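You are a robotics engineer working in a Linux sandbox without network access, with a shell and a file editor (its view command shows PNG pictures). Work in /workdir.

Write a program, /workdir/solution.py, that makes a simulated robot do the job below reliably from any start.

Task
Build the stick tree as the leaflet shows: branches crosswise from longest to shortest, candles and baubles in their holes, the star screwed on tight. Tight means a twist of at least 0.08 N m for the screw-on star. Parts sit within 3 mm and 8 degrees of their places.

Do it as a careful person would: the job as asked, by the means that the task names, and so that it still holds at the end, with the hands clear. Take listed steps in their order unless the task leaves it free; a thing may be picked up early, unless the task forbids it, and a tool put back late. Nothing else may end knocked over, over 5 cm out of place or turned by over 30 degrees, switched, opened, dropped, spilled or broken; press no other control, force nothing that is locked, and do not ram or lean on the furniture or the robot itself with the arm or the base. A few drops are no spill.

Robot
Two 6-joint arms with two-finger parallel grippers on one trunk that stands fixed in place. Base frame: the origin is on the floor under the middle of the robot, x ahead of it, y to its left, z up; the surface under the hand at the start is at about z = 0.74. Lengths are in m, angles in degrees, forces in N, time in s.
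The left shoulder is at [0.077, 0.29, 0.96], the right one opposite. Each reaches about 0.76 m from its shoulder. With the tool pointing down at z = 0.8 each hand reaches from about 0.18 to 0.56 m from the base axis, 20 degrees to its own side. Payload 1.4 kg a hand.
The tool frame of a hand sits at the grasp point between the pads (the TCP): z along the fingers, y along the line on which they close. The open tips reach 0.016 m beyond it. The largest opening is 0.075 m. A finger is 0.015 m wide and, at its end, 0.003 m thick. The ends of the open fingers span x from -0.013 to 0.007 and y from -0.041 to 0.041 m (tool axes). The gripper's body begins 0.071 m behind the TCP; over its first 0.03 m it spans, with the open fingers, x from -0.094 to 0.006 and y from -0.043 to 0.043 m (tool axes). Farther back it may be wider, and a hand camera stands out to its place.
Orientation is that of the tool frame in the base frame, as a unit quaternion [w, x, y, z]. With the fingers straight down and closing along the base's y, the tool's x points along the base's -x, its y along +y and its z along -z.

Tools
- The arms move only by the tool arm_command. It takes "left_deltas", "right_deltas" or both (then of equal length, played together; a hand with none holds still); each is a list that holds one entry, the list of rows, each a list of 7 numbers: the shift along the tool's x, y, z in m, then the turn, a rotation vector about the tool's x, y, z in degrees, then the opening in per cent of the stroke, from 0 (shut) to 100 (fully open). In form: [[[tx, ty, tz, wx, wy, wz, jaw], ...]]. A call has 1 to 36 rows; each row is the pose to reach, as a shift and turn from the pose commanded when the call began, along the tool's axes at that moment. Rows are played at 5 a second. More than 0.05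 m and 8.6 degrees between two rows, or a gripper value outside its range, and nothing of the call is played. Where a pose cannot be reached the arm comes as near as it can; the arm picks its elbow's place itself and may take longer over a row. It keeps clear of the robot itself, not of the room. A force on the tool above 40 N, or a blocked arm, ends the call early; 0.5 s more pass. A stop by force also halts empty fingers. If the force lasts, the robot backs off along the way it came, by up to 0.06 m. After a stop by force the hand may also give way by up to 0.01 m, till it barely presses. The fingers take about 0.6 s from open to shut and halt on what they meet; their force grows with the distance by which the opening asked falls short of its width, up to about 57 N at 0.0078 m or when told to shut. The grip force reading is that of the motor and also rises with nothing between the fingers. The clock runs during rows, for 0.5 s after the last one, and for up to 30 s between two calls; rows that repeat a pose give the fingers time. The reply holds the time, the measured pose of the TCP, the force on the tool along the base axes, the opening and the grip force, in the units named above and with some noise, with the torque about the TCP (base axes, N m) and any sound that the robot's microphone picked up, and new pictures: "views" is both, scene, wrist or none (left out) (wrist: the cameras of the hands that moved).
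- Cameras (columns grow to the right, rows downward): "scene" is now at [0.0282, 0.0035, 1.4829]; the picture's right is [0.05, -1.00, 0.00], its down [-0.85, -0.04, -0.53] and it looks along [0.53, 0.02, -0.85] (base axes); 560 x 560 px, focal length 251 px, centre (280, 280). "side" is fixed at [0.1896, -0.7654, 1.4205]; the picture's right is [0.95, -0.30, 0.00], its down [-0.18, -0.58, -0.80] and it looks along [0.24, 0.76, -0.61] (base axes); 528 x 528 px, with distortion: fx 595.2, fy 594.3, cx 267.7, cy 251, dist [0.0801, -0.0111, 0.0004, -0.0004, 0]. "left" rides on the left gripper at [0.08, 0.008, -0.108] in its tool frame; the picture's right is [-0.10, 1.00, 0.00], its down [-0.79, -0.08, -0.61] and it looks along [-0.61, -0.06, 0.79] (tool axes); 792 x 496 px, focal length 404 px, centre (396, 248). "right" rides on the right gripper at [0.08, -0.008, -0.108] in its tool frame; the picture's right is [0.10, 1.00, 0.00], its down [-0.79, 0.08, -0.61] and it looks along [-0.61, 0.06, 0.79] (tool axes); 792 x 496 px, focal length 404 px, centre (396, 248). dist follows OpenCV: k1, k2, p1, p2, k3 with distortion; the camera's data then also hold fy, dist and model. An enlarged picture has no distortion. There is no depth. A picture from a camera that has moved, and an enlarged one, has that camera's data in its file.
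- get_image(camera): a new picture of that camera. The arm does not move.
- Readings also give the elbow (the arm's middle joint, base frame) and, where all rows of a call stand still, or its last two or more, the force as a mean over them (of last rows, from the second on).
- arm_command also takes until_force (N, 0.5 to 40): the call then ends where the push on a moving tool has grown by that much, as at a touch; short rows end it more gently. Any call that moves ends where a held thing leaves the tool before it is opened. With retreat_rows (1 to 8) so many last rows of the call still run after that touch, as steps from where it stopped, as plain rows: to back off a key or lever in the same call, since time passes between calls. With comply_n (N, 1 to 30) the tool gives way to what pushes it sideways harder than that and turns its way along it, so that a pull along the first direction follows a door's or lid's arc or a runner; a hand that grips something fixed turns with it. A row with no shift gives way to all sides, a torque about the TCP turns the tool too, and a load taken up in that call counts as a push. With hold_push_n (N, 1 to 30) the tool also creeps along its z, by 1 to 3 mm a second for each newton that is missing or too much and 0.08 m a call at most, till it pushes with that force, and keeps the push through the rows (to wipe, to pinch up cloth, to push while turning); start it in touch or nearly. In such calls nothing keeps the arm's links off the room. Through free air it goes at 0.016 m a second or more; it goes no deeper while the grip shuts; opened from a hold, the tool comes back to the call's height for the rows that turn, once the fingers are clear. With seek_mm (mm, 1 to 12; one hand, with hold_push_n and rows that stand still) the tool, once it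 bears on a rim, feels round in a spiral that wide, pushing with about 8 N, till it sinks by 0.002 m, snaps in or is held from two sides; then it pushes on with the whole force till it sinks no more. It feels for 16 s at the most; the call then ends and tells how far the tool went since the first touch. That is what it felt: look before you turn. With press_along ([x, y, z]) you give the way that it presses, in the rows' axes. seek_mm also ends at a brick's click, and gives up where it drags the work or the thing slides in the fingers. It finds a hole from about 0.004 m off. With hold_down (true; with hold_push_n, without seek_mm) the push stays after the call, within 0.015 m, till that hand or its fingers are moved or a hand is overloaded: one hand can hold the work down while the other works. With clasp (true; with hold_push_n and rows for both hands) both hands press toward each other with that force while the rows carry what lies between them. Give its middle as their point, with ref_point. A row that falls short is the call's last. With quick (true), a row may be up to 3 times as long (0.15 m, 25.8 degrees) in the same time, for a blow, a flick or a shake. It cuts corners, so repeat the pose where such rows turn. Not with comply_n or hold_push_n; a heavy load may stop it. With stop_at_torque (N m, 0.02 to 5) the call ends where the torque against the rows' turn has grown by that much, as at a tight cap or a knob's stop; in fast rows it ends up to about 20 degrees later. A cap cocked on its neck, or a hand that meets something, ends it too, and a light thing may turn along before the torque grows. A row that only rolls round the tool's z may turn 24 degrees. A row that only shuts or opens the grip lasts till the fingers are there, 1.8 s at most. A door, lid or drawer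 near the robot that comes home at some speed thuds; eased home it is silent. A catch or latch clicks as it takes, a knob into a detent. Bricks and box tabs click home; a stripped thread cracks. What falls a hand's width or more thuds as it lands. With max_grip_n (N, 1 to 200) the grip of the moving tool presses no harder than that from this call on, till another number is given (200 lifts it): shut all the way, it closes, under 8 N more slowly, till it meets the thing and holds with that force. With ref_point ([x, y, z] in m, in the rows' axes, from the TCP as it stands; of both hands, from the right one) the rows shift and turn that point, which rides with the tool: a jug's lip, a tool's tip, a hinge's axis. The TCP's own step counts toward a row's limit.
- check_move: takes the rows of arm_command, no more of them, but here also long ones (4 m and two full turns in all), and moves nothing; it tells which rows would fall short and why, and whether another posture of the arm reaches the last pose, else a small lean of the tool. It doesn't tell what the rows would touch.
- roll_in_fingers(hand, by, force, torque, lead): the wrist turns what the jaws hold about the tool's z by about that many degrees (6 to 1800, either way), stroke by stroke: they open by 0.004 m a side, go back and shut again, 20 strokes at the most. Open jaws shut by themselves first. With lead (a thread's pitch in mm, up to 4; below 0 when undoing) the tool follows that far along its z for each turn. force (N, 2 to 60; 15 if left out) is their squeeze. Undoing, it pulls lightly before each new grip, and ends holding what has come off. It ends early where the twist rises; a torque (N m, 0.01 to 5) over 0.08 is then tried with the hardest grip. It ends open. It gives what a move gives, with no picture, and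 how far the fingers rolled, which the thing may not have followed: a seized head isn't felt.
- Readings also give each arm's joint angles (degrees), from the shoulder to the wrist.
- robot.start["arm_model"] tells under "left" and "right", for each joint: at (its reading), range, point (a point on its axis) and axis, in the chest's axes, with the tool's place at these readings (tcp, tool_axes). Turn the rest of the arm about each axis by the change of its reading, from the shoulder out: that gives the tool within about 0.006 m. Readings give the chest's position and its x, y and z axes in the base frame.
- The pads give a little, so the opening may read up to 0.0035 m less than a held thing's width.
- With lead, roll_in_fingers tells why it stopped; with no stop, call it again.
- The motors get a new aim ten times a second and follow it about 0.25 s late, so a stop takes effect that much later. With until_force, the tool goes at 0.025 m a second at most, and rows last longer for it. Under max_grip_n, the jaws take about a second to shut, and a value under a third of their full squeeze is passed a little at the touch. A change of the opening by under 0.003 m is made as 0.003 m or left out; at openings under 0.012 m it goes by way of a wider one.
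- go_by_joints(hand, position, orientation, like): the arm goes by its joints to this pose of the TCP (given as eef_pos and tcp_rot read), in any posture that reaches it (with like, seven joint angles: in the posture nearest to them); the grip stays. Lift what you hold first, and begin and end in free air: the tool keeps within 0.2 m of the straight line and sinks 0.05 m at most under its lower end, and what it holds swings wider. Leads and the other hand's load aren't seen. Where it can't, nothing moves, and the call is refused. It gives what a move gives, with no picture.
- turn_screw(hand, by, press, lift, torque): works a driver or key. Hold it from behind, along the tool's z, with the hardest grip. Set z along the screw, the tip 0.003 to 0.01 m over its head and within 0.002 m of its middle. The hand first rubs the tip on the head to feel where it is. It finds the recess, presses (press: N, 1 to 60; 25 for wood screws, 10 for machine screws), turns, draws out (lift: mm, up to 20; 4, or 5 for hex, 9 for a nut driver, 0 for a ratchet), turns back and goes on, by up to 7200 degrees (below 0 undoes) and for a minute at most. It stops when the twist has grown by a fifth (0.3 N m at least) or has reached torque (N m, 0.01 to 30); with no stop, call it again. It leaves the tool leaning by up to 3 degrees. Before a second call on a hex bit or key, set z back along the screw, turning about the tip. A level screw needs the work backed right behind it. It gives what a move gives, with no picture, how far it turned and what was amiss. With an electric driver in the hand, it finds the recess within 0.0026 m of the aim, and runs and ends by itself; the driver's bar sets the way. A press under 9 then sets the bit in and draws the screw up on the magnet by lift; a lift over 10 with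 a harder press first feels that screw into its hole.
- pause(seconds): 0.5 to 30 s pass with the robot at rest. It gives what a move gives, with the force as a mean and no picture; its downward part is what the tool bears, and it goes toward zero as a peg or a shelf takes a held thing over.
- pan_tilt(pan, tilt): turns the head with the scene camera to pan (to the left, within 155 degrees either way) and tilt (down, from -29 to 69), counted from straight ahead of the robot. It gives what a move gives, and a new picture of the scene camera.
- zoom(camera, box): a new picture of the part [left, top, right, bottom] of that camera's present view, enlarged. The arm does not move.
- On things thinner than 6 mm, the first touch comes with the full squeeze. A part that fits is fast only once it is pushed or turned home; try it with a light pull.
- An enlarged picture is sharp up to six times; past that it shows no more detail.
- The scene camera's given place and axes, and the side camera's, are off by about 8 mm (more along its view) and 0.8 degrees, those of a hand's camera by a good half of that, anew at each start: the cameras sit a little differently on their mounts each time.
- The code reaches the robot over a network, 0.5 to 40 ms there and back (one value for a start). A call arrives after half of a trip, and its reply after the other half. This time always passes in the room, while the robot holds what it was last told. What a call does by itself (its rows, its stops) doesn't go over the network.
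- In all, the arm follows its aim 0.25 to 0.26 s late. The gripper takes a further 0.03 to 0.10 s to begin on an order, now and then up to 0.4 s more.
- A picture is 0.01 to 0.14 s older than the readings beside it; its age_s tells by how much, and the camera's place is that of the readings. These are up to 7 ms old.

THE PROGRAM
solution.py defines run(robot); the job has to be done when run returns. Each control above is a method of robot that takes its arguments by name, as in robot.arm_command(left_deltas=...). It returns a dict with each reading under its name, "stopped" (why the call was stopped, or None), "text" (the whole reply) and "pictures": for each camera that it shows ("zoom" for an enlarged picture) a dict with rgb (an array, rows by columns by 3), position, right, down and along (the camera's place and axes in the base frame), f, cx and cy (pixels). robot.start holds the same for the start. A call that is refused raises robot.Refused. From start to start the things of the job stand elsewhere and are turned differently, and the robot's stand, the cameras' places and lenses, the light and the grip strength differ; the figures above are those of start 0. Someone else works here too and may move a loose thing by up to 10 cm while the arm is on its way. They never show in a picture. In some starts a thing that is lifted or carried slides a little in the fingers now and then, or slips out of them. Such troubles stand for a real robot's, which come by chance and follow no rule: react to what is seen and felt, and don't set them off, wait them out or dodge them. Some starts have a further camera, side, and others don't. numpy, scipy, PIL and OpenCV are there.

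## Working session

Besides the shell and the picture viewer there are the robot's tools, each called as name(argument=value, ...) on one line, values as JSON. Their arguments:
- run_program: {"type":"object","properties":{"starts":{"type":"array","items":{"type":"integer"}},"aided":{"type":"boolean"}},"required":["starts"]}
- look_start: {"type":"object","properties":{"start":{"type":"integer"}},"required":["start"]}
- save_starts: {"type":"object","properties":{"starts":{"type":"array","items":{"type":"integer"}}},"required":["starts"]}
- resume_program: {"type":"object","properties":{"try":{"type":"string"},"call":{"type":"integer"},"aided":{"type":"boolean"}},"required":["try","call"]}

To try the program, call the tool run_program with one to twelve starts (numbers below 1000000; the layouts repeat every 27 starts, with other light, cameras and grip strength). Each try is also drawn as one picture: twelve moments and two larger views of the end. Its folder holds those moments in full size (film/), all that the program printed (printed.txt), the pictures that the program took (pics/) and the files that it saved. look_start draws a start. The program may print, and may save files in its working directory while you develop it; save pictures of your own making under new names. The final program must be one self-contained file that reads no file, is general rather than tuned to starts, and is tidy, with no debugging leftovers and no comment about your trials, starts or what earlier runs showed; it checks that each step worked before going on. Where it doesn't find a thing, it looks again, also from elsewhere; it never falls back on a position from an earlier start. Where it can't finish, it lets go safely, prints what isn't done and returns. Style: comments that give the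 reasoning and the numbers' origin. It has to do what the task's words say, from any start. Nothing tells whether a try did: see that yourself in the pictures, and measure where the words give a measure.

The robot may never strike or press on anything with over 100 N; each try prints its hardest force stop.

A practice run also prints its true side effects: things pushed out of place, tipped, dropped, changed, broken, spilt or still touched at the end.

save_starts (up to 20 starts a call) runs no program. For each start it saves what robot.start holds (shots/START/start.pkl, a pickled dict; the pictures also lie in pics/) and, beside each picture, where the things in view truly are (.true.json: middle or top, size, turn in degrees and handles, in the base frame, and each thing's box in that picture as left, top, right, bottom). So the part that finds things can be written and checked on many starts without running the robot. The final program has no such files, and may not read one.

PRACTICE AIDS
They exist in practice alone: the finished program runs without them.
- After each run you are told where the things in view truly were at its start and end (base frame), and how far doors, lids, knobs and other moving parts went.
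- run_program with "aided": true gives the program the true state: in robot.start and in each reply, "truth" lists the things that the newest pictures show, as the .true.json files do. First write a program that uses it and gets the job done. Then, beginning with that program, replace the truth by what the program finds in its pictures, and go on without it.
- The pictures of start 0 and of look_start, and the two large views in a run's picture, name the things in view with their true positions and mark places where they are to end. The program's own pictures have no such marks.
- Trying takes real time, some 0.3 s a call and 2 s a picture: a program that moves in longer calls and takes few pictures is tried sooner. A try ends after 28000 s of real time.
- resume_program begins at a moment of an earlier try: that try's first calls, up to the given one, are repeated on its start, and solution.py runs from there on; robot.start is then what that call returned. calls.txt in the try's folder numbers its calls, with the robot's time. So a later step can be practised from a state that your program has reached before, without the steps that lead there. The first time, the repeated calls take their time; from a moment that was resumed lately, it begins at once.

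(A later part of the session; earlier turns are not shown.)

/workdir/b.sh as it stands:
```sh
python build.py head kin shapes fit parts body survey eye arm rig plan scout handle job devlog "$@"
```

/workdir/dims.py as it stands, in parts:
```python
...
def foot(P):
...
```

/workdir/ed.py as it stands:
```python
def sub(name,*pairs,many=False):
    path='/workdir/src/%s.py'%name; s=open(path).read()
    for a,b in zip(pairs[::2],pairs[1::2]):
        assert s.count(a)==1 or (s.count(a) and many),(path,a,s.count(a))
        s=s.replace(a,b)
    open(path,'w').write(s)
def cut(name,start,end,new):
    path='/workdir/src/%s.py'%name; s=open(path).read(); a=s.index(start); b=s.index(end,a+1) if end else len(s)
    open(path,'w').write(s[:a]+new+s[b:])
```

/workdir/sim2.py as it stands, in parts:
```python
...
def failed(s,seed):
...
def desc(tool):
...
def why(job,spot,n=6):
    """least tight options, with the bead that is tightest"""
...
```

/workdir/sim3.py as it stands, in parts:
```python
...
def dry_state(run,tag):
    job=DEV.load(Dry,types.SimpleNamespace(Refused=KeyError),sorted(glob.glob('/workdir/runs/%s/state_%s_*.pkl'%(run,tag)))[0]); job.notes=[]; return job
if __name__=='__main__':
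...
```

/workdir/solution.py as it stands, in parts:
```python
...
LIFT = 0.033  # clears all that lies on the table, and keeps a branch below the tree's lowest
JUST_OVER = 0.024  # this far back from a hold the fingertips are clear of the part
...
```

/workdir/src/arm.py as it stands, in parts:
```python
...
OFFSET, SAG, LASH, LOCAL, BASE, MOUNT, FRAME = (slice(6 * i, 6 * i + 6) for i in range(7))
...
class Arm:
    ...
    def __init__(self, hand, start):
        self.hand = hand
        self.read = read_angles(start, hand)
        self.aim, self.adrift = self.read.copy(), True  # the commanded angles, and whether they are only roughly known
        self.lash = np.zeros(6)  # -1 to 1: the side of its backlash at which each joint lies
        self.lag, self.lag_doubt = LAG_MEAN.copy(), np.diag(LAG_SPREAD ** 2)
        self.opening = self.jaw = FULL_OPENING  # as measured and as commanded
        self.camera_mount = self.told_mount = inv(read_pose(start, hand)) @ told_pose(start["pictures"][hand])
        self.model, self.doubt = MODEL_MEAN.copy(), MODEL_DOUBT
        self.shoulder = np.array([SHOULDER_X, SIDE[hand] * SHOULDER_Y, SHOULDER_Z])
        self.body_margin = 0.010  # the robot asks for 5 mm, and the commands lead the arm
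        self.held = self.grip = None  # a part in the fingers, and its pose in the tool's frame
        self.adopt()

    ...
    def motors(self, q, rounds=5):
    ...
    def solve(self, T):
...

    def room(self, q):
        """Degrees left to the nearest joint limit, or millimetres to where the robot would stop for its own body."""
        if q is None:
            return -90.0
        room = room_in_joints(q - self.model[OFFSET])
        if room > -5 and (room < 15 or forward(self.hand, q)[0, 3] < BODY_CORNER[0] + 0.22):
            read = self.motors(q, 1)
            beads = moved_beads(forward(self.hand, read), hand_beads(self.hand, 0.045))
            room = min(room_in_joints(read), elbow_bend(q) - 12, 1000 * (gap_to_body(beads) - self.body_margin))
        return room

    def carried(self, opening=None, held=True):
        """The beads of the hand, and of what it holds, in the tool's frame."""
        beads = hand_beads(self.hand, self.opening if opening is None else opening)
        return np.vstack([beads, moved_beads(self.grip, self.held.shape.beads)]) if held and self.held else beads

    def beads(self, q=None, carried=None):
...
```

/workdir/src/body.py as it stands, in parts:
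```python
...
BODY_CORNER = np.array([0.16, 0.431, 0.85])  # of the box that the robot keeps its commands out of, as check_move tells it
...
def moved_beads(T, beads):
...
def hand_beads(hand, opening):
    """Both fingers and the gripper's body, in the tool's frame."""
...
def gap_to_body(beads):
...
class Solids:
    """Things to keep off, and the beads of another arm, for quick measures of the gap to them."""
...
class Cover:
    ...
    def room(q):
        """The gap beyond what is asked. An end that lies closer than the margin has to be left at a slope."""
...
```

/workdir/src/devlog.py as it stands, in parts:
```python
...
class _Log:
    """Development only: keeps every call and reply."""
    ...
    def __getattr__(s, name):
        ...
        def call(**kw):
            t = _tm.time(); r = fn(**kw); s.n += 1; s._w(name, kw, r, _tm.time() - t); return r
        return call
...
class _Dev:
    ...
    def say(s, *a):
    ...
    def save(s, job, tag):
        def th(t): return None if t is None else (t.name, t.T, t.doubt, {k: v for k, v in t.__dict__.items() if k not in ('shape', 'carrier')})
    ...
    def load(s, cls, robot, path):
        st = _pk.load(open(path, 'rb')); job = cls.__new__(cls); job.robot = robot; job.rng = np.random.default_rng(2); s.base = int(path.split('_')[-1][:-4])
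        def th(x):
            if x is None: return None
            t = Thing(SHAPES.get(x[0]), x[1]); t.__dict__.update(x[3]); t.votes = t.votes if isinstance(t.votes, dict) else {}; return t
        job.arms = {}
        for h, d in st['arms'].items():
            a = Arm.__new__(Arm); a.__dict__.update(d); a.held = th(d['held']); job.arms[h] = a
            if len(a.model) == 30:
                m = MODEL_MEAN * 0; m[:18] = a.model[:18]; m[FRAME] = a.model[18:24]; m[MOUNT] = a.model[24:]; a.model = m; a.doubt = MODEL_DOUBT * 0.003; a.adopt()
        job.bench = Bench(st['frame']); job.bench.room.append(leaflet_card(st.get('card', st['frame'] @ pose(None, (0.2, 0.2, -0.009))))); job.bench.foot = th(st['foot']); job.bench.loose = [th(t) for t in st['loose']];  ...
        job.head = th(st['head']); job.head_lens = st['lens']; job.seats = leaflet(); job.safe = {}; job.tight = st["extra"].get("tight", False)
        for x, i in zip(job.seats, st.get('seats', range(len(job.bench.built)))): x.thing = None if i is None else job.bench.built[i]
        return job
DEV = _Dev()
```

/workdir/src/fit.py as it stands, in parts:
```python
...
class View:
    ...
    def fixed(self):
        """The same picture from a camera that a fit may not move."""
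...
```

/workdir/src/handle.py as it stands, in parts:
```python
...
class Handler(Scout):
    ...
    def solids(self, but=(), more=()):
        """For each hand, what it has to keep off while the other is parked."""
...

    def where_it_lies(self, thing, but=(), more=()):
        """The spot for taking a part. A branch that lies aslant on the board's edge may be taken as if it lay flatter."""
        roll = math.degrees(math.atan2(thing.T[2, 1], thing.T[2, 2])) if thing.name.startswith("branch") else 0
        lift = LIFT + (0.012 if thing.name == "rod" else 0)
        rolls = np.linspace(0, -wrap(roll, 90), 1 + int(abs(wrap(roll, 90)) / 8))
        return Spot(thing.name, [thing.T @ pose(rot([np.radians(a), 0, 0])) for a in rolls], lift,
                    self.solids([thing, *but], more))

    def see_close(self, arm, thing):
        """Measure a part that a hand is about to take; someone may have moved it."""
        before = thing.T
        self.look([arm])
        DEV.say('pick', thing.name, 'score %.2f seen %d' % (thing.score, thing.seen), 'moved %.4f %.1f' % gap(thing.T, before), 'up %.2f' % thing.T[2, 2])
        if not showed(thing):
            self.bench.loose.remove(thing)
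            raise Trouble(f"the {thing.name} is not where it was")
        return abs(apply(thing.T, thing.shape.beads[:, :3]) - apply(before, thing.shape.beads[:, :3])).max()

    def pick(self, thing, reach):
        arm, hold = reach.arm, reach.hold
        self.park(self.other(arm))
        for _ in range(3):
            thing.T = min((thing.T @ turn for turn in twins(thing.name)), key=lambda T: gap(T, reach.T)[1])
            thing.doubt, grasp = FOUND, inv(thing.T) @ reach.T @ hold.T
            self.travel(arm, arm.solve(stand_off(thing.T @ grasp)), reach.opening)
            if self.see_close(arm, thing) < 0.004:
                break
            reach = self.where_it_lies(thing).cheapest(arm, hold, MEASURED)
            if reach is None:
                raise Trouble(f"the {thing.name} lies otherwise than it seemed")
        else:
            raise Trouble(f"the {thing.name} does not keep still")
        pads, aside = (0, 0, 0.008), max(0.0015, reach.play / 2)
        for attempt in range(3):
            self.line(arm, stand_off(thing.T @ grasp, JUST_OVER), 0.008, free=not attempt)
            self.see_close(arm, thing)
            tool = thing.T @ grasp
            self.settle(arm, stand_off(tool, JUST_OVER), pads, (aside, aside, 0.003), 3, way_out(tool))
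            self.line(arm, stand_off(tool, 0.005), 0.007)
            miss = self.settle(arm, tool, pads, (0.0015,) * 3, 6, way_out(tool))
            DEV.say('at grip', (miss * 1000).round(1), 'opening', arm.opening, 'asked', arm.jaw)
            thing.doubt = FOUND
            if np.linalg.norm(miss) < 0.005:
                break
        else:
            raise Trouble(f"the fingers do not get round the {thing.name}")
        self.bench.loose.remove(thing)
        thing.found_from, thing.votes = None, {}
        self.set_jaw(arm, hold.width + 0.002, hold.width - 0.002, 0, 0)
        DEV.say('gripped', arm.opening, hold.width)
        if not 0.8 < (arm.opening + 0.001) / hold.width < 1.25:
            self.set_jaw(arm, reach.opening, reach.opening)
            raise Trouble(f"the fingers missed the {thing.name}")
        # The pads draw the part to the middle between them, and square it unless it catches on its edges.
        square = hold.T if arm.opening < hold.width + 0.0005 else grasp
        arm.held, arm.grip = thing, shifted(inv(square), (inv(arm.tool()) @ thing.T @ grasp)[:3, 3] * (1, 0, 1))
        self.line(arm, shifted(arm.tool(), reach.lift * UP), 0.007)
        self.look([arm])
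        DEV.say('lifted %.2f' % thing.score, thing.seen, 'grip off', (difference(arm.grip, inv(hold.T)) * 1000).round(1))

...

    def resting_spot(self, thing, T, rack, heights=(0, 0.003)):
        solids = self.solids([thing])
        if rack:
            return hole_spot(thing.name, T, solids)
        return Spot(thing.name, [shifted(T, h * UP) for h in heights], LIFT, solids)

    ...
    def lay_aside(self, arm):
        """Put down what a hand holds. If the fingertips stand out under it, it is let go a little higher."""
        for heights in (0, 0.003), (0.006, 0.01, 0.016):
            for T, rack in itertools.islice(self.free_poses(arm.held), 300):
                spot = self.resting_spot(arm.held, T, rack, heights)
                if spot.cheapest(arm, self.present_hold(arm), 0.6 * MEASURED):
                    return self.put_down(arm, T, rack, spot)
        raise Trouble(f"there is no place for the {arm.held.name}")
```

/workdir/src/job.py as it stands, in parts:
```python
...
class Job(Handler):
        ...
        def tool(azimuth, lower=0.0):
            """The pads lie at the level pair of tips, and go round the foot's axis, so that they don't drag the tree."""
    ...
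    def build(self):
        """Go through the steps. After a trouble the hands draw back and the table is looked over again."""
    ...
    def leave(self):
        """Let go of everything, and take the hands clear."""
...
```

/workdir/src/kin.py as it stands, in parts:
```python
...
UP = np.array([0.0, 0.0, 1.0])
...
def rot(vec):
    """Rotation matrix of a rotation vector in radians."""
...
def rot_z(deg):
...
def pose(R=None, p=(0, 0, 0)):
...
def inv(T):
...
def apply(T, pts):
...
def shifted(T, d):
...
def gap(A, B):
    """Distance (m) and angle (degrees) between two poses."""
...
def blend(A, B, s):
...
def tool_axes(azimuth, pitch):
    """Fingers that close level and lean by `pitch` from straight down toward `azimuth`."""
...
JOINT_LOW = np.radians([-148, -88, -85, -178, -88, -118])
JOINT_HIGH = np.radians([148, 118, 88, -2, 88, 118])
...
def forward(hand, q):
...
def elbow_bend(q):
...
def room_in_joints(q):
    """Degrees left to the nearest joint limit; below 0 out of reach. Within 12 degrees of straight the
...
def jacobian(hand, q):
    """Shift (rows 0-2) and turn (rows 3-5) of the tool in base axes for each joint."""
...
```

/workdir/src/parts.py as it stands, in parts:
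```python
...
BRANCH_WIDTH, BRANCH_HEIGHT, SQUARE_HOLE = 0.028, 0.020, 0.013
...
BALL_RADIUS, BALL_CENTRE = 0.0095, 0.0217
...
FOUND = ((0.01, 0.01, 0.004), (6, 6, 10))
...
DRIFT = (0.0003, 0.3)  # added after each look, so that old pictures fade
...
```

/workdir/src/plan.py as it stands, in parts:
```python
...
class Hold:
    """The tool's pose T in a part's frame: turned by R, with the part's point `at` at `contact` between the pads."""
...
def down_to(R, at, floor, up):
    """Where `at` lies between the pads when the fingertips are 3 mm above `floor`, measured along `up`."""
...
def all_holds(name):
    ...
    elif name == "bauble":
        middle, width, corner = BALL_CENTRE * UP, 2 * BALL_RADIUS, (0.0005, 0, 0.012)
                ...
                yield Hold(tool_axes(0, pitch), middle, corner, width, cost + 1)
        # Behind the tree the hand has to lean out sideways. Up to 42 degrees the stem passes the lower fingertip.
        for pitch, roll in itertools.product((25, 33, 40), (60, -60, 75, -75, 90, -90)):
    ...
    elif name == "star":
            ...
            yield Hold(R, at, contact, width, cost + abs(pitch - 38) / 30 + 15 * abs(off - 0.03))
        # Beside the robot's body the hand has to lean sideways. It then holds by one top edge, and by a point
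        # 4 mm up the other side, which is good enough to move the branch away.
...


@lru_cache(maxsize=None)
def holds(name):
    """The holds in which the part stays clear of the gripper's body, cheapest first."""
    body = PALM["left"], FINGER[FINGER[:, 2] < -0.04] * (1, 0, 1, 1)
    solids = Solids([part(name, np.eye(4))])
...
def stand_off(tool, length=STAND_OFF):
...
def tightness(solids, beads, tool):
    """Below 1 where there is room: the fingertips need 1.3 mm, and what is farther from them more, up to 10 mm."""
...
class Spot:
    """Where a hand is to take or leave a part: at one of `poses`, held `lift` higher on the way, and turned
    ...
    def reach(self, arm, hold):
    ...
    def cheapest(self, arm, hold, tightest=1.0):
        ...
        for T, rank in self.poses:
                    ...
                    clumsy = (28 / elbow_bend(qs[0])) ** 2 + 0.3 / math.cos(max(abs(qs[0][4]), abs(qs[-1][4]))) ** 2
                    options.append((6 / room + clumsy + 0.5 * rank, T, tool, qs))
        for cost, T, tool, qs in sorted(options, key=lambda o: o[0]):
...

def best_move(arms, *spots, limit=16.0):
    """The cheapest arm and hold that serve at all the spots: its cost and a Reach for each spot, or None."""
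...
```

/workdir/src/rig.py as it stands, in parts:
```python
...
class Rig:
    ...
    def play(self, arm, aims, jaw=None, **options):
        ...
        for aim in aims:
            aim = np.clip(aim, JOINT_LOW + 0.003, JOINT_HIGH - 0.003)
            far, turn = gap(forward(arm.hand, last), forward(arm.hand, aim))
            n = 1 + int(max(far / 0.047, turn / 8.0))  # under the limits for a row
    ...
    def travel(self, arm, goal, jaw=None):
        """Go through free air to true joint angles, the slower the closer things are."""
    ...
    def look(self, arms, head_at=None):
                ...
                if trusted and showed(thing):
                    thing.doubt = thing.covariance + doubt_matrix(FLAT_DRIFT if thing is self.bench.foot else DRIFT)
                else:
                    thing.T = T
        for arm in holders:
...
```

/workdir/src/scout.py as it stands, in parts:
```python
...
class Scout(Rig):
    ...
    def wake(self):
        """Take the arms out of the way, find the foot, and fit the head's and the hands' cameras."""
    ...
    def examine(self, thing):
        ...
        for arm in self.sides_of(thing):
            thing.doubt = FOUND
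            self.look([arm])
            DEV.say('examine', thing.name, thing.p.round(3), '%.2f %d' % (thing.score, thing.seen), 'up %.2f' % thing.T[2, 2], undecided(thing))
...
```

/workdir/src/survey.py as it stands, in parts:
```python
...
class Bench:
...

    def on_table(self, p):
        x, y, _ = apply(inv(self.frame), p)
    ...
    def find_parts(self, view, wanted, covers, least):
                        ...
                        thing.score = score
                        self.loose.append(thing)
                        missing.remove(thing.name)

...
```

View /workdir/tmp/a.png

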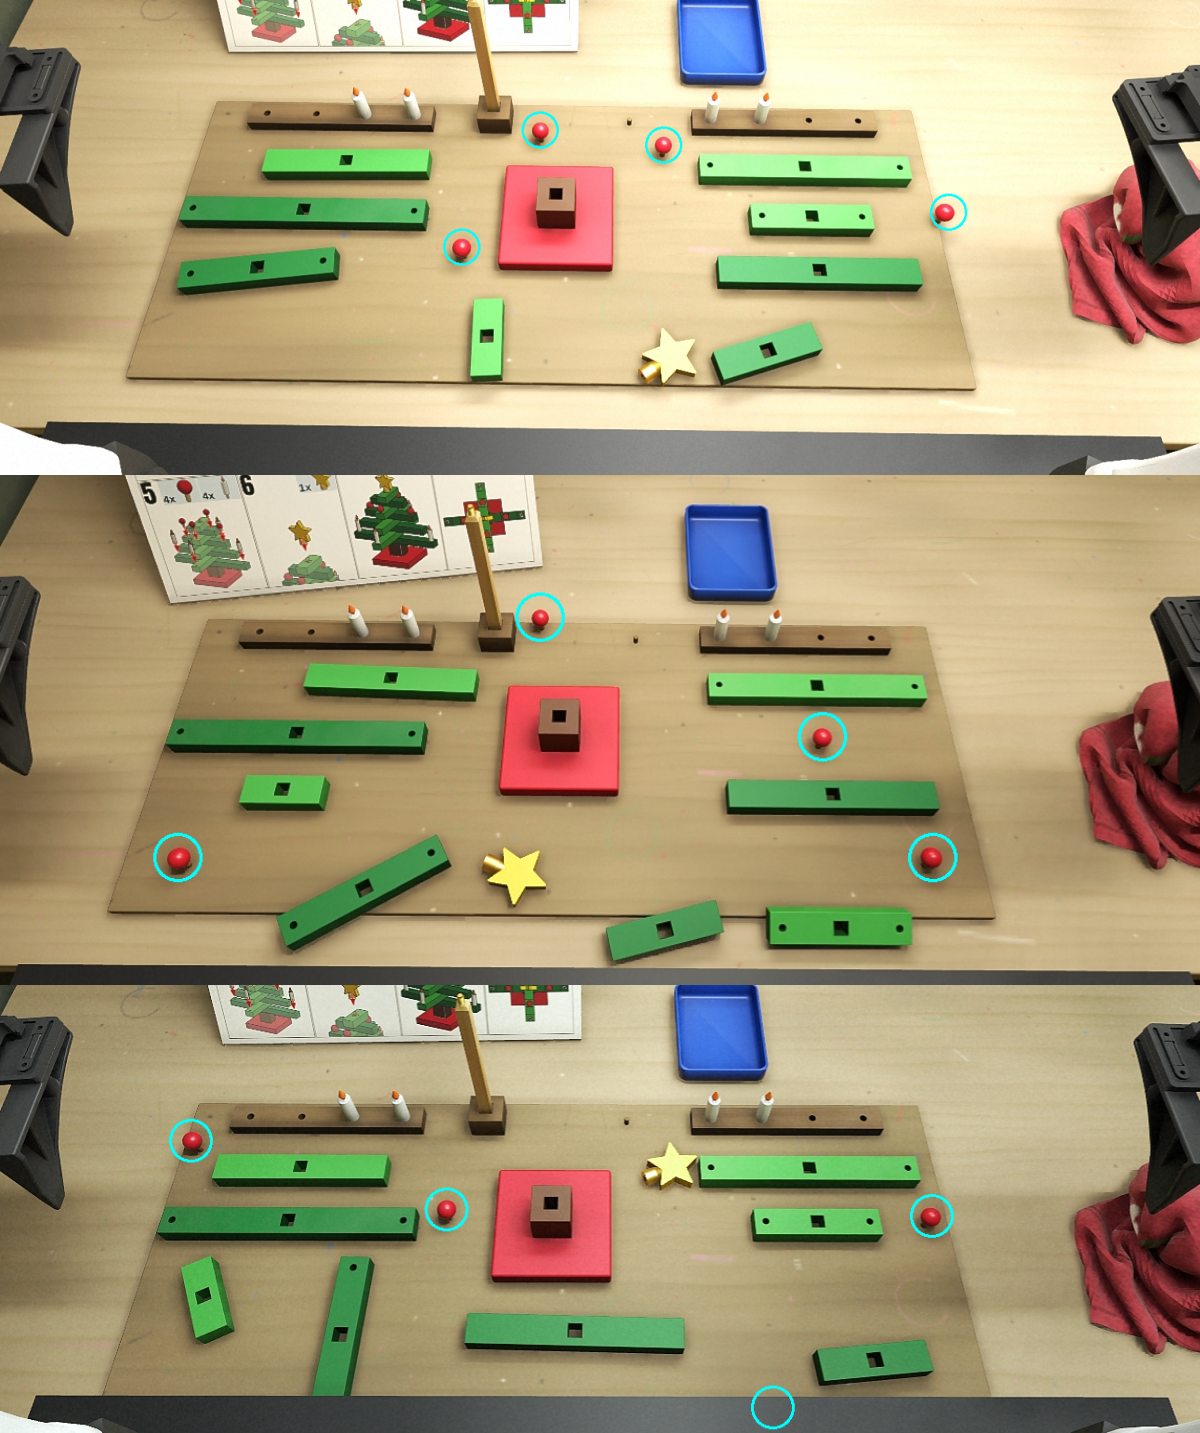

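```bash
cd /workdir && export OMP_NUM_THREADS=1; python - <<'EOF'
from ed import *
sub('devlog',"        job.head = th(st['head'])","        job.bench.room[1].T = blend(*(a.base for a in job.arms.values()), 0.5)\n        job.head = th(st['head'])")
EOF
sed -n 1,62p src/body.py; grep -n "JOINT_LOW\|JOINT_HIGH" src/kin.py | head -3; grep -n "def tool_axes" -A6 src/kin.py
cat > t96.py <<'EOF'
from sim3 import *
DEV.out=io.StringIO()
job=dry_state('028_start50','seen'); t=min((t for t in job.bench.loose if t.name=='bauble'),key=lambda t:t.p[0])
ball=apply(t.T,BALL_CENTRE*UP); S=job.solids([x for x in job.bench.loose]); R=[]
for arm in job.arms.values():
  print(arm.hand,'frame',arm.model[FRAME],'base',arm.model[BASE])
  for az,p,roll in itertools.product(range(-180,180,15),range(10,90,10),range(-180,180,15)):
    M=tool_axes(az,p)@rot_z(roll); tool=pose(M,ball-M@(0,0,0.013)); q=arm.solve(tool)
    if q is None or room_in_joints(arm.motors(q))<4: continue
    c=hand_beads(arm.hand,0.025); g=gap_to_body(moved_beads(forward(arm.hand,arm.motors(q)),c))
    if g<0: continue
    ti=tightness(S[arm.hand],arm.beads(q,c),tool)
    if ti<1: R.append((round(g*1000,1),arm.hand,az,p,roll,round(ti,2),np.degrees(q).round(),((forward(arm.hand,arm.motors(q))[:3,3]-tool[:3,3])*1000).round()))
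for r in sorted(R,key=lambda r:-r[0])[:60:5]: print(*r)
EOF
python t96.py
```

```text
# ---------------------------------------------------------------- room for the arms
# An arm is a string of beads (x, y, z, radius), measured from pictures that one hand took of the other.

FULL_OPENING = 0.075
BODY_CORNER = np.array([0.16, 0.431, 0.85])  # of the box that the robot keeps its commands out of, as check_move tells it


def finger_beads():
    """One finger with its pad at y = 0. Rows: tool z, least and most x, thickness."""
    rows = ((0.0142, -0.009, 0.005, 0.0036), (0.009, -0.014, 0.0055, 0.004), (0.003, -0.019, 0.006, 0.0046),
            (-0.003, -0.024, 0.006, 0.0056), (-0.010, -0.030, 0.0065, 0.0075), (-0.019, -0.037, 0.007, 0.011),
            (-0.030, -0.050, 0.008, 0.015), (-0.046, -0.096, 0.009, 0.021))
    return np.array([(x, t / 2, z, t / 2) for z, low, high, t in rows
                     for x in np.linspace(low + t / 2, high - t / 2, int((high - low) / max(t, 0.0055)) + 1)])


def palm_beads(hand):
    beads = [(x, y, -0.070, 0.015) for x in np.linspace(-0.083, -0.011, 4) for y in np.linspace(-0.033, 0.033, 4)]
    beads += [(-0.044, 0, z, 0.033) for z in (-0.1, -0.125, -0.15, -0.175)] + [(-0.078, 0, -0.1, 0.02)]
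    beads += [(x, 0.004 * SIDE[hand], -0.118, 0.013) for x in np.linspace(0, 0.06, 5)]
    return np.array(beads + [(0.083, 0.008 * SIDE[hand], -0.115, 0.019)])


FINGER = finger_beads()
PALM = {hand: palm_beads(hand) for hand in HANDS}


def moved_beads(T, beads):
    return np.column_stack([beads[:, :3] @ T[:3, :3].T + T[:3, 3], beads[:, 3]])


def hand_beads(hand, opening):
    """Both fingers and the gripper's body, in the tool's frame."""
    finger = FINGER + (0, opening / 2, 0, 0)
    return np.vstack([finger, finger * (1, -1, 1, 1), PALM[hand]])


def gap_to_body(beads):
    beyond = np.maximum(abs(beads[:, :3]) - BODY_CORNER, 0)
    return float((np.linalg.norm(beyond, axis=1) - beads[:, 3]).min())


def link_weights():
    """The links' beads as mixtures of shoulder, elbow, forearm's root, wrist, hand's root and the motor that
    stands out from there, with their radii."""
    spans = ((0, 1, 6, 0.042), (1, 2, 2, 0.05), (2, 3, 7, 0.04), (3, 4, 2, 0.045), (4, 5, 3, 0.036))
    rows = [(np.eye(6)[a] * (1 - s) + np.eye(6)[b] * s, r) for a, b, n, r in spans for s in np.linspace(0, 1, n)]
    return np.array([w for w, _ in rows[1:]]), np.array([r for _, r in rows[1:]])


LINK_MIX, LINK_RADII = link_weights()


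def arm_beads(hand, q, carried):
    """The whole arm at joint angles q; `carried` are the beads that ride in the tool's frame."""
    T, points, axes = chain(hand, q)
    root = points[2] + rot(axes[1] * (q[1] - q[2]))[:, 2] * FOREARM[1]
    knots = np.array([points[1], points[2], root, points[3], points[4], points[4] + 0.068 * axes[4]])
    return np.vstack([np.column_stack([LINK_MIX @ knots, LINK_RADII]), moved_beads(T, carried)])


class Solids:
100:JOINT_LOW = np.radians([-148, -88, -85, -178, -88, -118])
101:JOINT_HIGH = np.radians([148, 118, 88, -2, 88, 118])
161:    return min(math.degrees(np.minimum(q - JOINT_LOW, JOINT_HIGH - q).min()), elbow_bend(q) - 12)
87:def tool_axes(azimuth, pitch):
88-    """Fingers that close level and lean by `pitch` from straight down toward `azimuth`."""
89-    c, s = np.cos(np.radians(pitch)), np.sin(np.radians(pitch))
90-    return rot_z(azimuth) @ np.array([[-c, 0, s], [0, 1, 0], [-s, 0, -c]])
91-
92-
93-# ---------------------------------------------------------------- the arms' geometry
left frame [-0.0034  0.0043  0.0001  0.     -0.      0.0082] base [ 0.0008 -0.0004 -0.0015  0.0012 -0.0193  0.0141]
right frame [-0.004  -0.0014  0.0001 -0.     -0.      0.0011] base [-0.0025 -0.     -0.     -0.0017 -0.0192 -0.0092]
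```

```bash
cd /workdir && export OMP_NUM_THREADS=1; sed -i 's/if g<0: continue/if g<-0.03: continue/; s/if ti<1: R.append((round(g\*1000,1)/R.append((round(min(g,S[arm.hand].gap(arm.beads(q,c)))*1000,1),round(g*1000,1)/; s/\[:60:5\]/[:30:3]/' t96.py; python t96.py
```

```text
left frame [-0.0034  0.0043  0.0001  0.     -0.      0.0082] base [ 0.0008 -0.0004 -0.0015  0.0012 -0.0193  0.0141]
right frame [-0.004  -0.0014  0.0001 -0.     -0.      0.0011] base [-0.0025 -0.     -0.     -0.0017 -0.0192 -0.0092]
-0.5 1.0 right -180 60 60 1514.18 [ 37.  53. -15. -14.  32.  99.] [ 6. -1.  3.]
-0.8 -0.8 right -150 30 165 2.76 [ 47.  41. -25. -37.   8.   0.] [ 7. -0.  2.]
-0.9 -0.9 right -165 30 150 1.54 [ 43.  39. -28. -40.  14.   5.] [ 7. -1.  2.]
-0.9 -0.7 right -135 50 -75 1514.18 [  43.   49.  -17.  -16.   -1. -104.] [ 6. -1.  3.]
-1.0 -0.8 right 165 60 45 1514.18 [ 30.  48. -24. -21.  38. 108.] [ 5. -2.  2.]
-1.1 -1.0 right -165 40 120 1549.01 [ 45.  46. -20. -30.  19.  36.] [ 7. -1.  2.]
-1.1 -1.1 right 150 40 105 1549.01 [ 28.  35. -38. -49.  33.  24.] [ 5. -1. -0.]
-1.1 0.2 right 165 60 75 1549.01 [ 31.  53. -19. -21.  38.  78.] [ 5. -2.  2.]
-1.2 -1.2 right -180 60 -90 1549.01 [  23.   54.  -22.  -19.   19. -102.] [ 3. -2.  2.]
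-1.3 5.7 right -165 30 -165 5771.73 [ 37.  38. -30. -41.  11. -34.] [ 6. -2.  1.]
```

```bash
cd /workdir && export OMP_NUM_THREADS=1; grep -h "fetch branch\|shift branch\|gripped\|lifted\|carried" runs/015_start12/dev.txt runs/015_start4/dev.txt | awk '/gripped/{ if ($3>0.0283 || ($3<0.026 && $4>0.02)) {print prev; print; getline; print}} {prev=$0}' | cut -c1-170; sed -n 62,100p src/body.py; grep -n "def resting" -A12 src/parts.py
```

```text
class Solids:
    """Things to keep off, and the beads of another arm, for quick measures of the gap to them."""

    def __init__(self, things, beads=None):
        rows = [(inv(t.T @ T), half, radius) for t in things for T, half, radius in t.shape.solids]
        self.turn = np.hstack([T[:3, :3].T for T, _, _ in rows])
        self.shift = np.hstack([T[:3, 3] for T, _, _ in rows])
        self.half, self.radius = np.hstack([half for _, half, _ in rows]), np.array([r for _, _, r in rows])
        self.beads = beads

    def gaps(self, beads):
        """For each bead, the distance to the nearest solid; below 0 inside one."""
        out = abs(beads[:, :3] @ self.turn + self.shift) - self.half
        x, y, z = out[:, 0::3], out[:, 1::3], out[:, 2::3]
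        far = np.sqrt(np.maximum(x, 0) ** 2 + np.maximum(y, 0) ** 2 + np.maximum(z, 0) ** 2)
        far = (far + np.minimum(np.maximum(np.maximum(x, y), z), 0) - self.radius).min(1)
        if self.beads is not None:
            far = np.minimum(far, (cdist(beads[:, :3], self.beads[:, :3]) - self.beads[:, 3]).min(1))
        return far - beads[:, 3]

    def gap(self, beads):
        return float(self.gaps(beads).min())


class Cover:
    """Beads as something that hides what lies behind them from a camera."""

    def __init__(self, beads, margin=0.0015, carrier=None):
        self.beads, self.margin, self.carrier = beads, margin, carrier
        self.T, self.shape, self.bounds = np.eye(4), self, (np.zeros(3), np.inf)

    def hides(self, eye, points, margin):
        centres = self.beads[:, :3] - eye
        apart = np.linalg.norm(centres, axis=1)
        keep = apart > self.beads[:, 3] + 0.03  # a hand's camera is not hidden by its own mount
        sight = points - eye
        length = np.linalg.norm(sight, axis=1, keepdims=True)
        along = sight / length @ centres[keep].T
        reach = np.clip(along, 0, length)
111:def resting(name):
112-    """A turn in which a part rests on a level top, and how high its origin is then."""
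113-    tilt = np.radians(75)  # a bauble lies on its ball and the end of its stem
114-    return {"rod": (LYING, ROD_WIDTH / 2), "candle": (LYING, CANDLE_WIDTH / 2),
115-            "bauble": (rot([0, tilt, 0]), BALL_RADIUS - BALL_CENTRE * math.cos(tilt)),
116-            "star": (LYING @ rot_z(90), SLEEVE_WIDTH / 2)}.get(name, (np.eye(3), BRANCH_HEIGHT / 2))
117-
118-
119-def fixtures(frame):
120-    """The rod's holder, the racks and the board, in the frame of the place where the foot is set out."""
121-    def at(x, y):
122-        return frame @ pose(None, (x, y, 0))
123-
```

```bash
cd /workdir && export OMP_NUM_THREADS=1; python - <<'EOF'
from ed import *
cut('plan',"        # Beside the robot's body the hand has to lean","\n\n@lru_cache(maxsize=None)\ndef holds",'''        # Beside the robot's body the hand has to lean sideways. It then holds by the edges, which will do for
        # moving the branch away. The fingertips reach `deep` beyond its top edge.
        leans = np.radians((8, -8, 15, -15, 22, -22, 28, -28))
        for pitch, off, lean, deep in itertools.product((0, 15, 30), offs[1:7], leans, (0.0055, 0.0085)):
            turn, s, c = rot([lean, 0, 0]), abs(math.sin(lean)), math.cos(lean)
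            R, at, edge = turn @ tool_axes(0, pitch), np.array([-off, 0, 0]), (BRANCH_HEIGHT * c - BRANCH_WIDTH * s) / 2
            yield Hold(R, at, down_to(R, at, edge - deep - 0.003, turn[:, 2]), BRANCH_WIDTH * c + BRANCH_HEIGHT * s,
                       2 + 6 * s + 0.01 / deep + 30 * abs(off), False)
''')
cut('handle','    def where_it_lies','    def see_close','''    def where_it_lies(self, thing, but=(), more=()):
        return Spot(thing.name, [thing.T], LIFT + (0.012 if thing.name == "rod" else 0), self.solids([thing, *but], more))

''')
sub('survey','''    def on_table(self, p):''','''    def keep_up(self, thing):
        """A view from afar may put a part some millimetres into the board or the table."""
        points = apply(thing.T, np.vstack(thing.shape.corners))
        depth = -Solids(self.fixed[3:4] + self.room[:1]).gap(np.pad(points, ((0, 0), (0, 1))))
        thing.T = shifted(thing.T, max(0, depth - 0.0005) * UP)

    def on_table(self, p):''','''                        self.loose.append(thing)
                        missing''','''                        self.keep_up(thing)
                        self.loose.append(thing)
                        missing''')
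sub('rig','''else DRIFT)
''','''else DRIFT)
                    self.bench.keep_up(thing)
''')
sub('handle','''            thing.doubt, grasp = FOUND, inv(thing.T) @ reach.T @ hold.T
            self.travel(arm, arm.solve(stand_off(thing.T @ grasp)), reach.opening)''','''            thing.doubt = FOUND
            self.travel(arm, arm.solve(stand_off(thing.T @ hold.T)), reach.opening)''',
'stand_off(thing.T @ grasp, JUST_OVER)','stand_off(thing.T @ hold.T, JUST_OVER)','tool = thing.T @ grasp','tool = thing.T @ hold.T',
'''        # The pads draw the part to the middle between them, and square it unless it catches on its edges.
        square = hold.T if arm.opening < hold.width + 0.0005 else grasp
        arm.held, arm.grip = thing, shifted(inv(square), (inv(arm.tool()) @ thing.T @ grasp)[:3, 3] * (1, 0, 1))
''','''        # The pads draw the part to the middle between them. A branch that was taken by its edges may fall square.
        arm.held, arm.grip = thing, shifted(inv(hold.T), (inv(arm.tool()) @ thing.T @ hold.T)[:3, 3] * (1, 0, 1))
        if not hold.steady and arm.opening < BRANCH_WIDTH:
            arm.grip = arm.grip @ pose(rot([math.atan(hold.T[2, 1] / hold.T[1, 1]), 0, 0]))
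''')
EOF
sed -n '/^def fixtures/,/^def leaflet_card/p' src/parts.py
(python sim3.py seen 028_start{31,32,37,38,44,46,47} > tmp/s0.txt 2>&1 & python sim2.py "[4,10,11,12,17,19,20]" 0 0 > tmp/s1.txt 2>&1; wait); cat tmp/s0.txt tmp/s1.txt
```

```text
def fixtures(frame):
    """The rod's holder, the racks and the board, in the frame of the place where the foot is set out."""
    def at(x, y):
        return frame @ pose(None, (x, y, 0))

    rack = block_shape(0.027, 0.205, RACK_HEIGHT, RACK_HOLES)
    board = Shape().prism(oblong(0.319, 0.800), -BOARD_HEIGHT, 0, "wood", low=None).box((0.319, 0.800), -0.03, 0)
    return [Thing(block_shape(0.032, 0.036, 0.0297), at(0.125, 0.075), name="holder"),
            Thing(rack, at(0.1233, 0.2477), name="rack"), Thing(rack, at(0.1233, -0.2477), name="rack"),
            Thing(board, at(-0.0105, 0), name="board")]


def surroundings(frame):
    """What the arms have to keep off besides the kit: the table, the peg, the tray and the walls."""
    s = Shape().box((1.2, 3.0), -0.3, -BOARD_HEIGHT, (0.385, 0)).post(0.006, -0.003, 0.009, (0.123, -0.075))
    s.box((0.13, 0.11), -0.02, 0.02, (0.25, -0.185))
    s.box((0.2, 3.0), 0, 1.0, (0.57, 0)).box((3.0, 0.2), -0.5, 1.0, (0, 0.75))
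    return Thing(s, frame, name="room")


def leaflet_card(T):
028_start31 ok mv:b8 mv:b7 9:5 25 s
028_start32 FAIL there is no way to take the star mv:b8 mv:baubleR 45 s
028_start37 FAIL the branch 6 stays out of reach mv:star mv:baubleR mv:b7 mv:star mv:star mv:star mv:star 170 s
028_start38 ok mv:b2 mv:b8 27 s
028_start44 ok mv:star 9:5 22 s
028_start46 ok mv:baubleR mv:baubleR 9:9 none 33 s
028_start47 ok mv:star mv:b1 mv:b2 39 s
4 [0.45 0.05] ok mv:b8 mv:b7 9:5 mv:star 28 s (6)
10 [0.4  0.05] FAIL there is no way to take the branch 6 [[-0.179, -0.253, 0.006, 90]]  13 s (4)
11 [ 0.4  -0.05] ok mv:b2 mv:b8 30 s (4)
12 [0.45 0.  ] ok mv:baubleR mv:baubleR mv:b7 9:5 37 s (16)
17 [ 0.45 -0.05] ok mv:star 9:5 23 s (6)
19 [0.5 0. ] ok mv:baubleR mv:baubleR 9:9 mv:bauble 44 s (14)
20 [0.4  0.05] ok mv:b1 mv:b2 mv:star 39 s (5)
```

```bash
cd /workdir && export OMP_NUM_THREADS=1; sed -i 's/job.notes=\[\]; return job/job.notes=[]; [job.bench.keep_up(t) for t in job.bench.loose]; return job/' sim3.py; cat > t95.py <<'EOF'
from sim3 import *
DEV.out=io.StringIO()
for job in (dry_state('028_start37','seen'),failed(10,10)):
    t=[t for t in job.bench.loose if t.name=='branch 6'][0]
    print('p',t.p,'rel foot',t.p-job.bench.foot.p,'x',t.T[:3,0].round(2),'z',t.T[:3,2].round(2))
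    here=job.where_it_lies(t,job.bench.loose); m=best_move(job.arms.values(),here); print('  now',m and (m[0],desc(m[1].T@m[1].hold.T),m[1].play))
    why(job,here,6)
EOF
python t95.py;  python sim3.py seen 028_start32
```

```text
p [ 0.1996 -0.1902  0.7557] rel foot [-0.1813 -0.252   0.0067] x [0.01 1.   0.  ] z [-0.45  0.    0.89]
  now (9.510183868393664, 'az -90 p 30 ytilt -1', 0.004)
   left az -90 p 30 ytilt -1 room 8 hc 8.1 rank 0 [-50.   6.  11.] g/need 1.81 at0 gap 0.0030 [ 3. 19. 14.] [ 0.219 -0.145  0.754] [-68.  44.  -5. -78. -12. -19.]
   left az -90 p 30 ytilt -1 room 8 hc 7.7 rank 0 [-35.   6.  11.] g/need 1.81 at0 gap 0.0030 [ 3. 19. 14.] [ 0.219 -0.16   0.754] [-69.  47.  -1. -75. -12. -18.]
   left az -90 p 30 ytilt -1 room 8 hc 7.3 rank 0 [-22.   6.  11.] g/need 1.81 at0 gap 0.0030 [ 3. 19. 14.] [ 0.219 -0.173  0.754] [-69.  49.   4. -73. -11. -17.]
   left az -90 p 30 ytilt -1 room 8 hc 7.0 rank 0 [-12.   6.  11.] g/need 1.81 at0 gap 0.0030 [ 3. 19. 14.] [ 0.219 -0.183  0.754] [-70.  51.   7. -72. -11. -17.]
   left az -90 p 30 ytilt -1 room 8 hc 6.6 rank 0 [-0.  6. 11.] g/need 1.81 at0 gap 0.0030 [ 3. 19. 14.] [ 0.219 -0.195  0.754] [-70.  53.  12. -70. -11. -17.]
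   left az -90 p 15 ytilt -1 room 7 hc 8.1 rank 0 [-50.   6.  12.] g/need 1.81 at0 gap 0.0030 [ 3. 19. 14.] [ 0.219 -0.141  0.754] [-70.  55.  18. -51.  -6. -19.]
p [ 0.22  -0.203  0.755] rel foot [-0.179 -0.253  0.006] x [ 0.  1. -0.] z [-0.47  0.    0.88]
  now None
   right az  90 p 30 ytilt  0 room 2 hc 6.6 rank 0 [-0. -6. 11.] g/need 1.47 at0 gap 0.0070 [-83.  33. -70.] [ 0.187 -0.166  0.87 ] [ 18.   2. -72. -83.  28.  69.]
   right az  90 p 30 ytilt  0 room 2 hc 7.0 rank 0 [-12.  -6.  11.] g/need 1.47 at0 gap 0.0070 [-83.  33. -70.] [ 0.187 -0.178  0.87 ] [ 14.   1. -72. -81.  29.  74.]
   right az  90 p 30 ytilt  0 room 2 hc 7.3 rank 0 [-22.  -6.  11.] g/need 1.47 at0 gap 0.0070 [-83.  33. -70.] [ 0.187 -0.188  0.87 ] [ 11.   1. -72. -79.  29.  78.]
   right az  90 p 15 ytilt  0 room 2 hc 8.1 rank 0 [-50.  -6.  12.] g/need 1.47 at0 gap 0.0070 [-83.  33. -70.] [ 0.187 -0.191  0.857] [ 16.   0. -70. -74.  14.  73.]
   right az  90 p 30 ytilt  0 room 2 hc 7.7 rank 0 [-35.  -6.  11.] g/need 1.47 at0 gap 0.0070 [-83.  33. -70.] [ 0.187 -0.201  0.87 ] [  6.   2. -71. -76.  30.  83.]
   right az  90 p 15 ytilt  0 room 2 hc 7.7 rank 0 [-35.  -6.  12.] g/need 1.47 at2 gap 0.0070 [-83.  33. -70.] [ 0.187 -0.176  0.89 ] [ 21.   1. -69. -76.  14.  68.]
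028_start32 ok mv:b8 mv:baubleR 37 s
```

```bash
cd /workdir && export OMP_NUM_THREADS=1; sed -n '/^def find_way/,$p' src/body.py; grep -n "\.room(" src/{rig,scout,handle,job,plan}.py | cut -c1-170; grep -l "robot's body" runs/*/dev.txt runs/*/printed.txt 2>/dev/null | head; grep -h "robot's body" runs/*/dev.txt runs/*/printed.txt runs/*/calls.txt | cut -c1-250 | head -5
```

```text
def find_way(arm, carried, goal, solids, margin, tries, rng):
    """Joint angles from the arm's own to the goal whose straight links keep `margin` from the solids, or None.
    Two trees grow toward each other, from near the direct line outward; then corners are cut."""
    start = arm.q
    ends = [(beads, solids.gap(beads)) for beads in (arm.beads(start, carried), arm.beads(goal, carried))]
    least_room = min(2, arm.room(start) - 0.5, arm.room(goal) - 0.5)

    def room(q):
        """The gap beyond what is asked. An end that lies closer than the margin has to be left at a slope."""
        beads = arm.beads(q, carried)
        need = min([margin] + [g - 0.003 + 0.2 * abs(beads - b).max() for b, g in ends])
        return solids.gap(beads) - need if arm.room(q) >= least_room else -1.0

    def reach(a, b):
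        """The share of the way from a to b that is free."""
        length, s = max(abs(b - a) @ (0.6, 0.6, 0.5, 0.3, 0.25, 0.15), 1e-6), 0.0
        step = 0.004
        while s < 1:
            ahead = min(1.0, s + step / length)
            spare = room(a + ahead * (b - a))
            if spare < 0:
                return s
            s, step = ahead, max(0.006, spare)
        return 1.0

    def escape(q):
        """Out of a tight place, as under a branch, the tool does best to go straight and mostly level."""
        ways, gaps = [[q]], [solids.gap(arm.beads(q, carried))]
        for attempt in range(tries // 2):
            way = ways[rng.integers(len(ways)) if attempt % 2 else np.argmax(gaps)]
            aim = arm.solve(shifted(arm.tool(way[-1]), 0.04 * rng.normal(size=3) * (1, 1, 2 * rng.random() ** 2)))
            if max(gaps) < margin + 0.025 and aim is not None and reach(way[-1], aim) == 1:
                ways.append(way + [aim])
                gaps.append(solids.gap(arm.beads(aim, carried)))
        return ways[np.argmax(gaps)]

    if reach(start, goal) == 1:
        return [start, goal]
    trees = [[escape(start)], [escape(goal)]]
    for attempt in range(tries):
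        aim = start + rng.random() * (goal - start) + rng.normal(size=6) * min(0.15 + attempt / 150, 0.9)
        aim[1] -= 0.1
        ways = []
        for tree in trees if attempt % 2 else trees[::-1]:
            near = min(tree, key=lambda way: abs(way[-1] - aim).sum())
            share = reach(near[-1], aim)
            if share < 0.15:
                break
            aim = near[-1] + (share if share == 1 else 0.8 * share) * (aim - near[-1])
            tree.append(near + [aim])
            ways.append(tree[-1])
        if len(ways) == 2 and np.allclose(ways[0][-1], ways[1][-1]):
            first, second = ways if attempt % 2 else ways[::-1]
            way = first + second[-2::-1]
            for _ in range(40):
                i, j = np.sort(rng.integers(0, len(way) - 1, 2))
                a, b = (way[k] + rng.choice([0, rng.random(), 1]) * (way[k + 1] - way[k]) for k in (i, j))
                if i < j and reach(a, b) == 1:
                    way = way[:i + 1] + [a, b] + way[j + 1:]
                    way = [q for k, q in enumerate(way) if k == 0 or abs(q - way[k - 1]).max() > 1e-9]
            return way
    return None
src/rig.py:136:        if min(arm.room(q) for q in path) < -5:
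src/rig.py:158:        if arm.room(q) < -5:
src/scout.py:79:                if arm.room(q) > 5:
src/handle.py:104:            self.travel(arm, next((q for q in above if arm.room(q) > 2 and self.obstacles(arm).gap(arm.beads(q)) > 0.006), above[-1]))
src/handle.py:260:            if arm.room(q) > 0 and solids.gap(arm.beads(q)) > min(0.015, solids.gap(arm.beads())):
src/job.py:265:        arm = max(self.arms.values(), key=lambda arm: min(arm.room(arm.solve(T)) for T in sweep(arm)) + 5 * (gap(arm.tool(), star.T)[0] < 0.12))
src/plan.py:144:            if arm.room(qs[0]) > 3:
```

```bash
cd /workdir && export OMP_NUM_THREADS=1; python - <<'EOF'
from ed import *
sub('arm','''        self.body_margin = 0.010  # the robot asks for 5 mm, and the commands lead the arm
''','''        self.body_margin = 0.006  # the robot keeps its commands 5 mm off its body
''')
cut('arm','    def room(self, q):','    def carried','''    def spare(self, read):
        """How much closer (m) to the robot's body the hand may be commanded."""
        return gap_to_body(moved_beads(forward(self.hand, read), hand_beads(self.hand, 0.035))) - self.body_margin

    def room(self, q):
        """Degrees left to the nearest joint limit, or like figures for the robot's body: its last 8 mm count as 4 to 3."""
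        if q is None:
            return -90.0
        room = room_in_joints(q - self.model[OFFSET])
        if room > -5 and (room < 15 or forward(self.hand, q)[0, 3] < BODY_CORNER[0] + 0.22):
            read = self.motors(q, 1)
            spare = 1000 * self.spare(read)
            room = min(room_in_joints(read), elbow_bend(q) - 12, max(spare - 4, 3 + spare / 8), 3 + spare)
        return room

''')
sub('body','min(2, arm.room(start) - 0.5, arm.room(goal) - 0.5)','min(4, arm.room(start) - 0.4, arm.room(goal) - 0.4)')
sub('rig','''            aim = np.clip(aim, JOINT_LOW + 0.003, JOINT_HIGH - 0.003)
''','''            if (spare := arm.spare(aim)) < 0:  # a command leads the arm, and may come too close to the body
                aim = aim - spare * np.linalg.pinv(jacobian(arm.hand, aim), 0.01)[:, 0]
            aim = np.clip(aim, JOINT_LOW + 0.003, JOINT_HIGH - 0.003)
''')
sub('plan','options.append((6 / room + clumsy','options.append((6 / room + 2 * max(0, 4 - room) + clumsy',
'''        # Behind the tree the hand''','''            if pitch < 0 and abs(roll) < 30:  # under the robot's stand the pads reach just past its middle
                yield Hold(tool_axes(0, pitch) @ rot_z(roll), middle, (0.0045, 0, 0.0125), width, cost + 2)
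        # Behind the tree the hand''')
sub('handle','''    def resting_spot(self, thing, T, rack, heights=(0, 0.003)):
        solids = self.solids([thing])
''','''    def resting_spot(self, thing, T, rack, heights=None):
        solids, heights = self.solids([thing]), heights or (0, 0.003, 0.007)[:2 + (thing.name != "bauble")]
''','for heights in (0, 0.003), (0.006, 0.01, 0.016):','for heights in None, (0.006, 0.01, 0.016):')
sub('plan','limit=16.0','limit=20.0')
EOF
cat > t95.py <<'EOF'
from sim3 import *
DEV.out=io.StringIO()
job=dry_state('028_start50','seen');t=min((t for t in job.bench.loose if t.name=='bauble'),key=lambda t:t.p[0])
for dx in (0,0.0026,0.002):
    t.T=shifted(t.T,(dx,0,0))
    here=job.where_it_lies(t,job.bench.loose); m=best_move(job.arms.values(),here); print('  now',m and (m[0],desc(m[1].T@m[1].hold.T),m[1].play))
    why(job,here,3)
EOF
python t95.py;  python sim3.py seen 028_start37 & python sim2.py "[10]" 0 0; wait
```

```text
  now None
   right az -11 p-31 ytilt -0 room -1 hc 4.8 rank 0 [10.  0. 30.] g/need -0.55 at0 gap -0.0031 [  83.   -8. -115.] [ 0.162 -0.154  0.911] [ 28.  36. -37. -48.  19. -35.]
   right az   4 p-31 ytilt  0 room 1 hc 4.8 rank 0 [10.  0. 30.] g/need -0.55 at0 gap -0.0032 [  83.   -8. -115.] [ 0.164 -0.155  0.911] [ 34.  39. -31. -43.  15. -27.]
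   right az  16 p-31 ytilt-10 room -2 hc 6.2 rank 0 [10. -2. 30.] g/need -0.71 at0 gap -0.0041 [  83.   -8. -115.] [ 0.155 -0.132  0.91 ] [ 43.  42. -25. -36.   5. -28.]
  now None
   right az  19 p-31 ytilt  0 room -0 hc 4.8 rank 0 [10.  0. 30.] g/need -0.39 at0 gap -0.0023 [  83.   -8. -115.] [ 0.169 -0.156  0.911] [ 40.  41. -26. -38.  11. -18.]
   right az  21 p-31 ytilt 10 room -1 hc 6.2 rank 0 [10.  2. 30.] g/need -0.44 at0 gap -0.0025 [  83.   -8. -115.] [ 0.175 -0.181  0.907] [ 37.  39. -29. -42.  16.  -9.]
   right az   4 p-31 ytilt  0 room 3 hc 4.8 rank 0 [10.  0. 30.] g/need -0.49 at0 gap -0.0028 [  83.   -8. -115.] [ 0.166 -0.155  0.911] [ 34.  39. -30. -42.  15. -26.]
  now None
   right az  21 p-31 ytilt 10 room 1 hc 6.2 rank 0 [10.  2. 30.] g/need -0.19 at0 gap -0.0011 [  83.   -8. -115.] [ 0.177 -0.181  0.907] [ 36.  40. -28. -42.  16.  -9.]
   right az  19 p-31 ytilt  0 room 2 hc 4.8 rank 0 [10.  0. 30.] g/need -0.26 at0 gap -0.0015 [  83.   -8. -115.] [ 0.171 -0.156  0.911] [ 39.  42. -25. -38.  10. -18.]
   right az   4 p-31 ytilt  0 room -0 hc 2.8 rank 0 [ 4.  0. 32.] g/need -0.32 at0 gap -0.0018 [  83.   -8. -115.] [ 0.162 -0.155  0.912] [ 34.  38. -32. -43.  15. -27.]
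10 [0.4  0.05] ok mv:b6 mv:b7 mv:baubleR mv:star 51 s (14)
028_start37 ok mv:star mv:b6 mv:b7 mv:baubleR 53 s
```

```bash
cd /workdir && export OMP_NUM_THREADS=1; python - <<'EOF'
from ed import *
sub('devlog',"            t = _tm.time(); r = fn(**kw)","            if _tm.time() - s.t0 > s.most: raise TimeoutError('dev limit')\n            t = _tm.time(); r = fn(**kw)",
"s.n = 0\n","s.n = 0; s.t0 = _tm.time(); s.most = 150 * 60\n")
EOF
cat > src/xa.py <<'EOF'
def run(robot):
    robot = DEV.log = _Log(robot)
    job = Job(robot)
    try:
        try:
            job.wake()
            DEV.save(job, 'awake')
            job.build()
            print('DONE')
        except (Trouble, robot.Refused) as trouble:
            print('FAILED', trouble, len(job.bench.built))
        job.leave()
    except Exception:
        import traceback
        DEV.say(traceback.format_exc()); print('CRASH', traceback.format_exc()[-90:], len(job.bench.built))
    DEV.save(job, 'end')
EOF
sh b.sh xa && python -c "import solution"
df -h /workdir | tail -1; du -sh runs
```

```text
/dev/vda        252G  3.9G   78G   5% /
2.3G	runs
```

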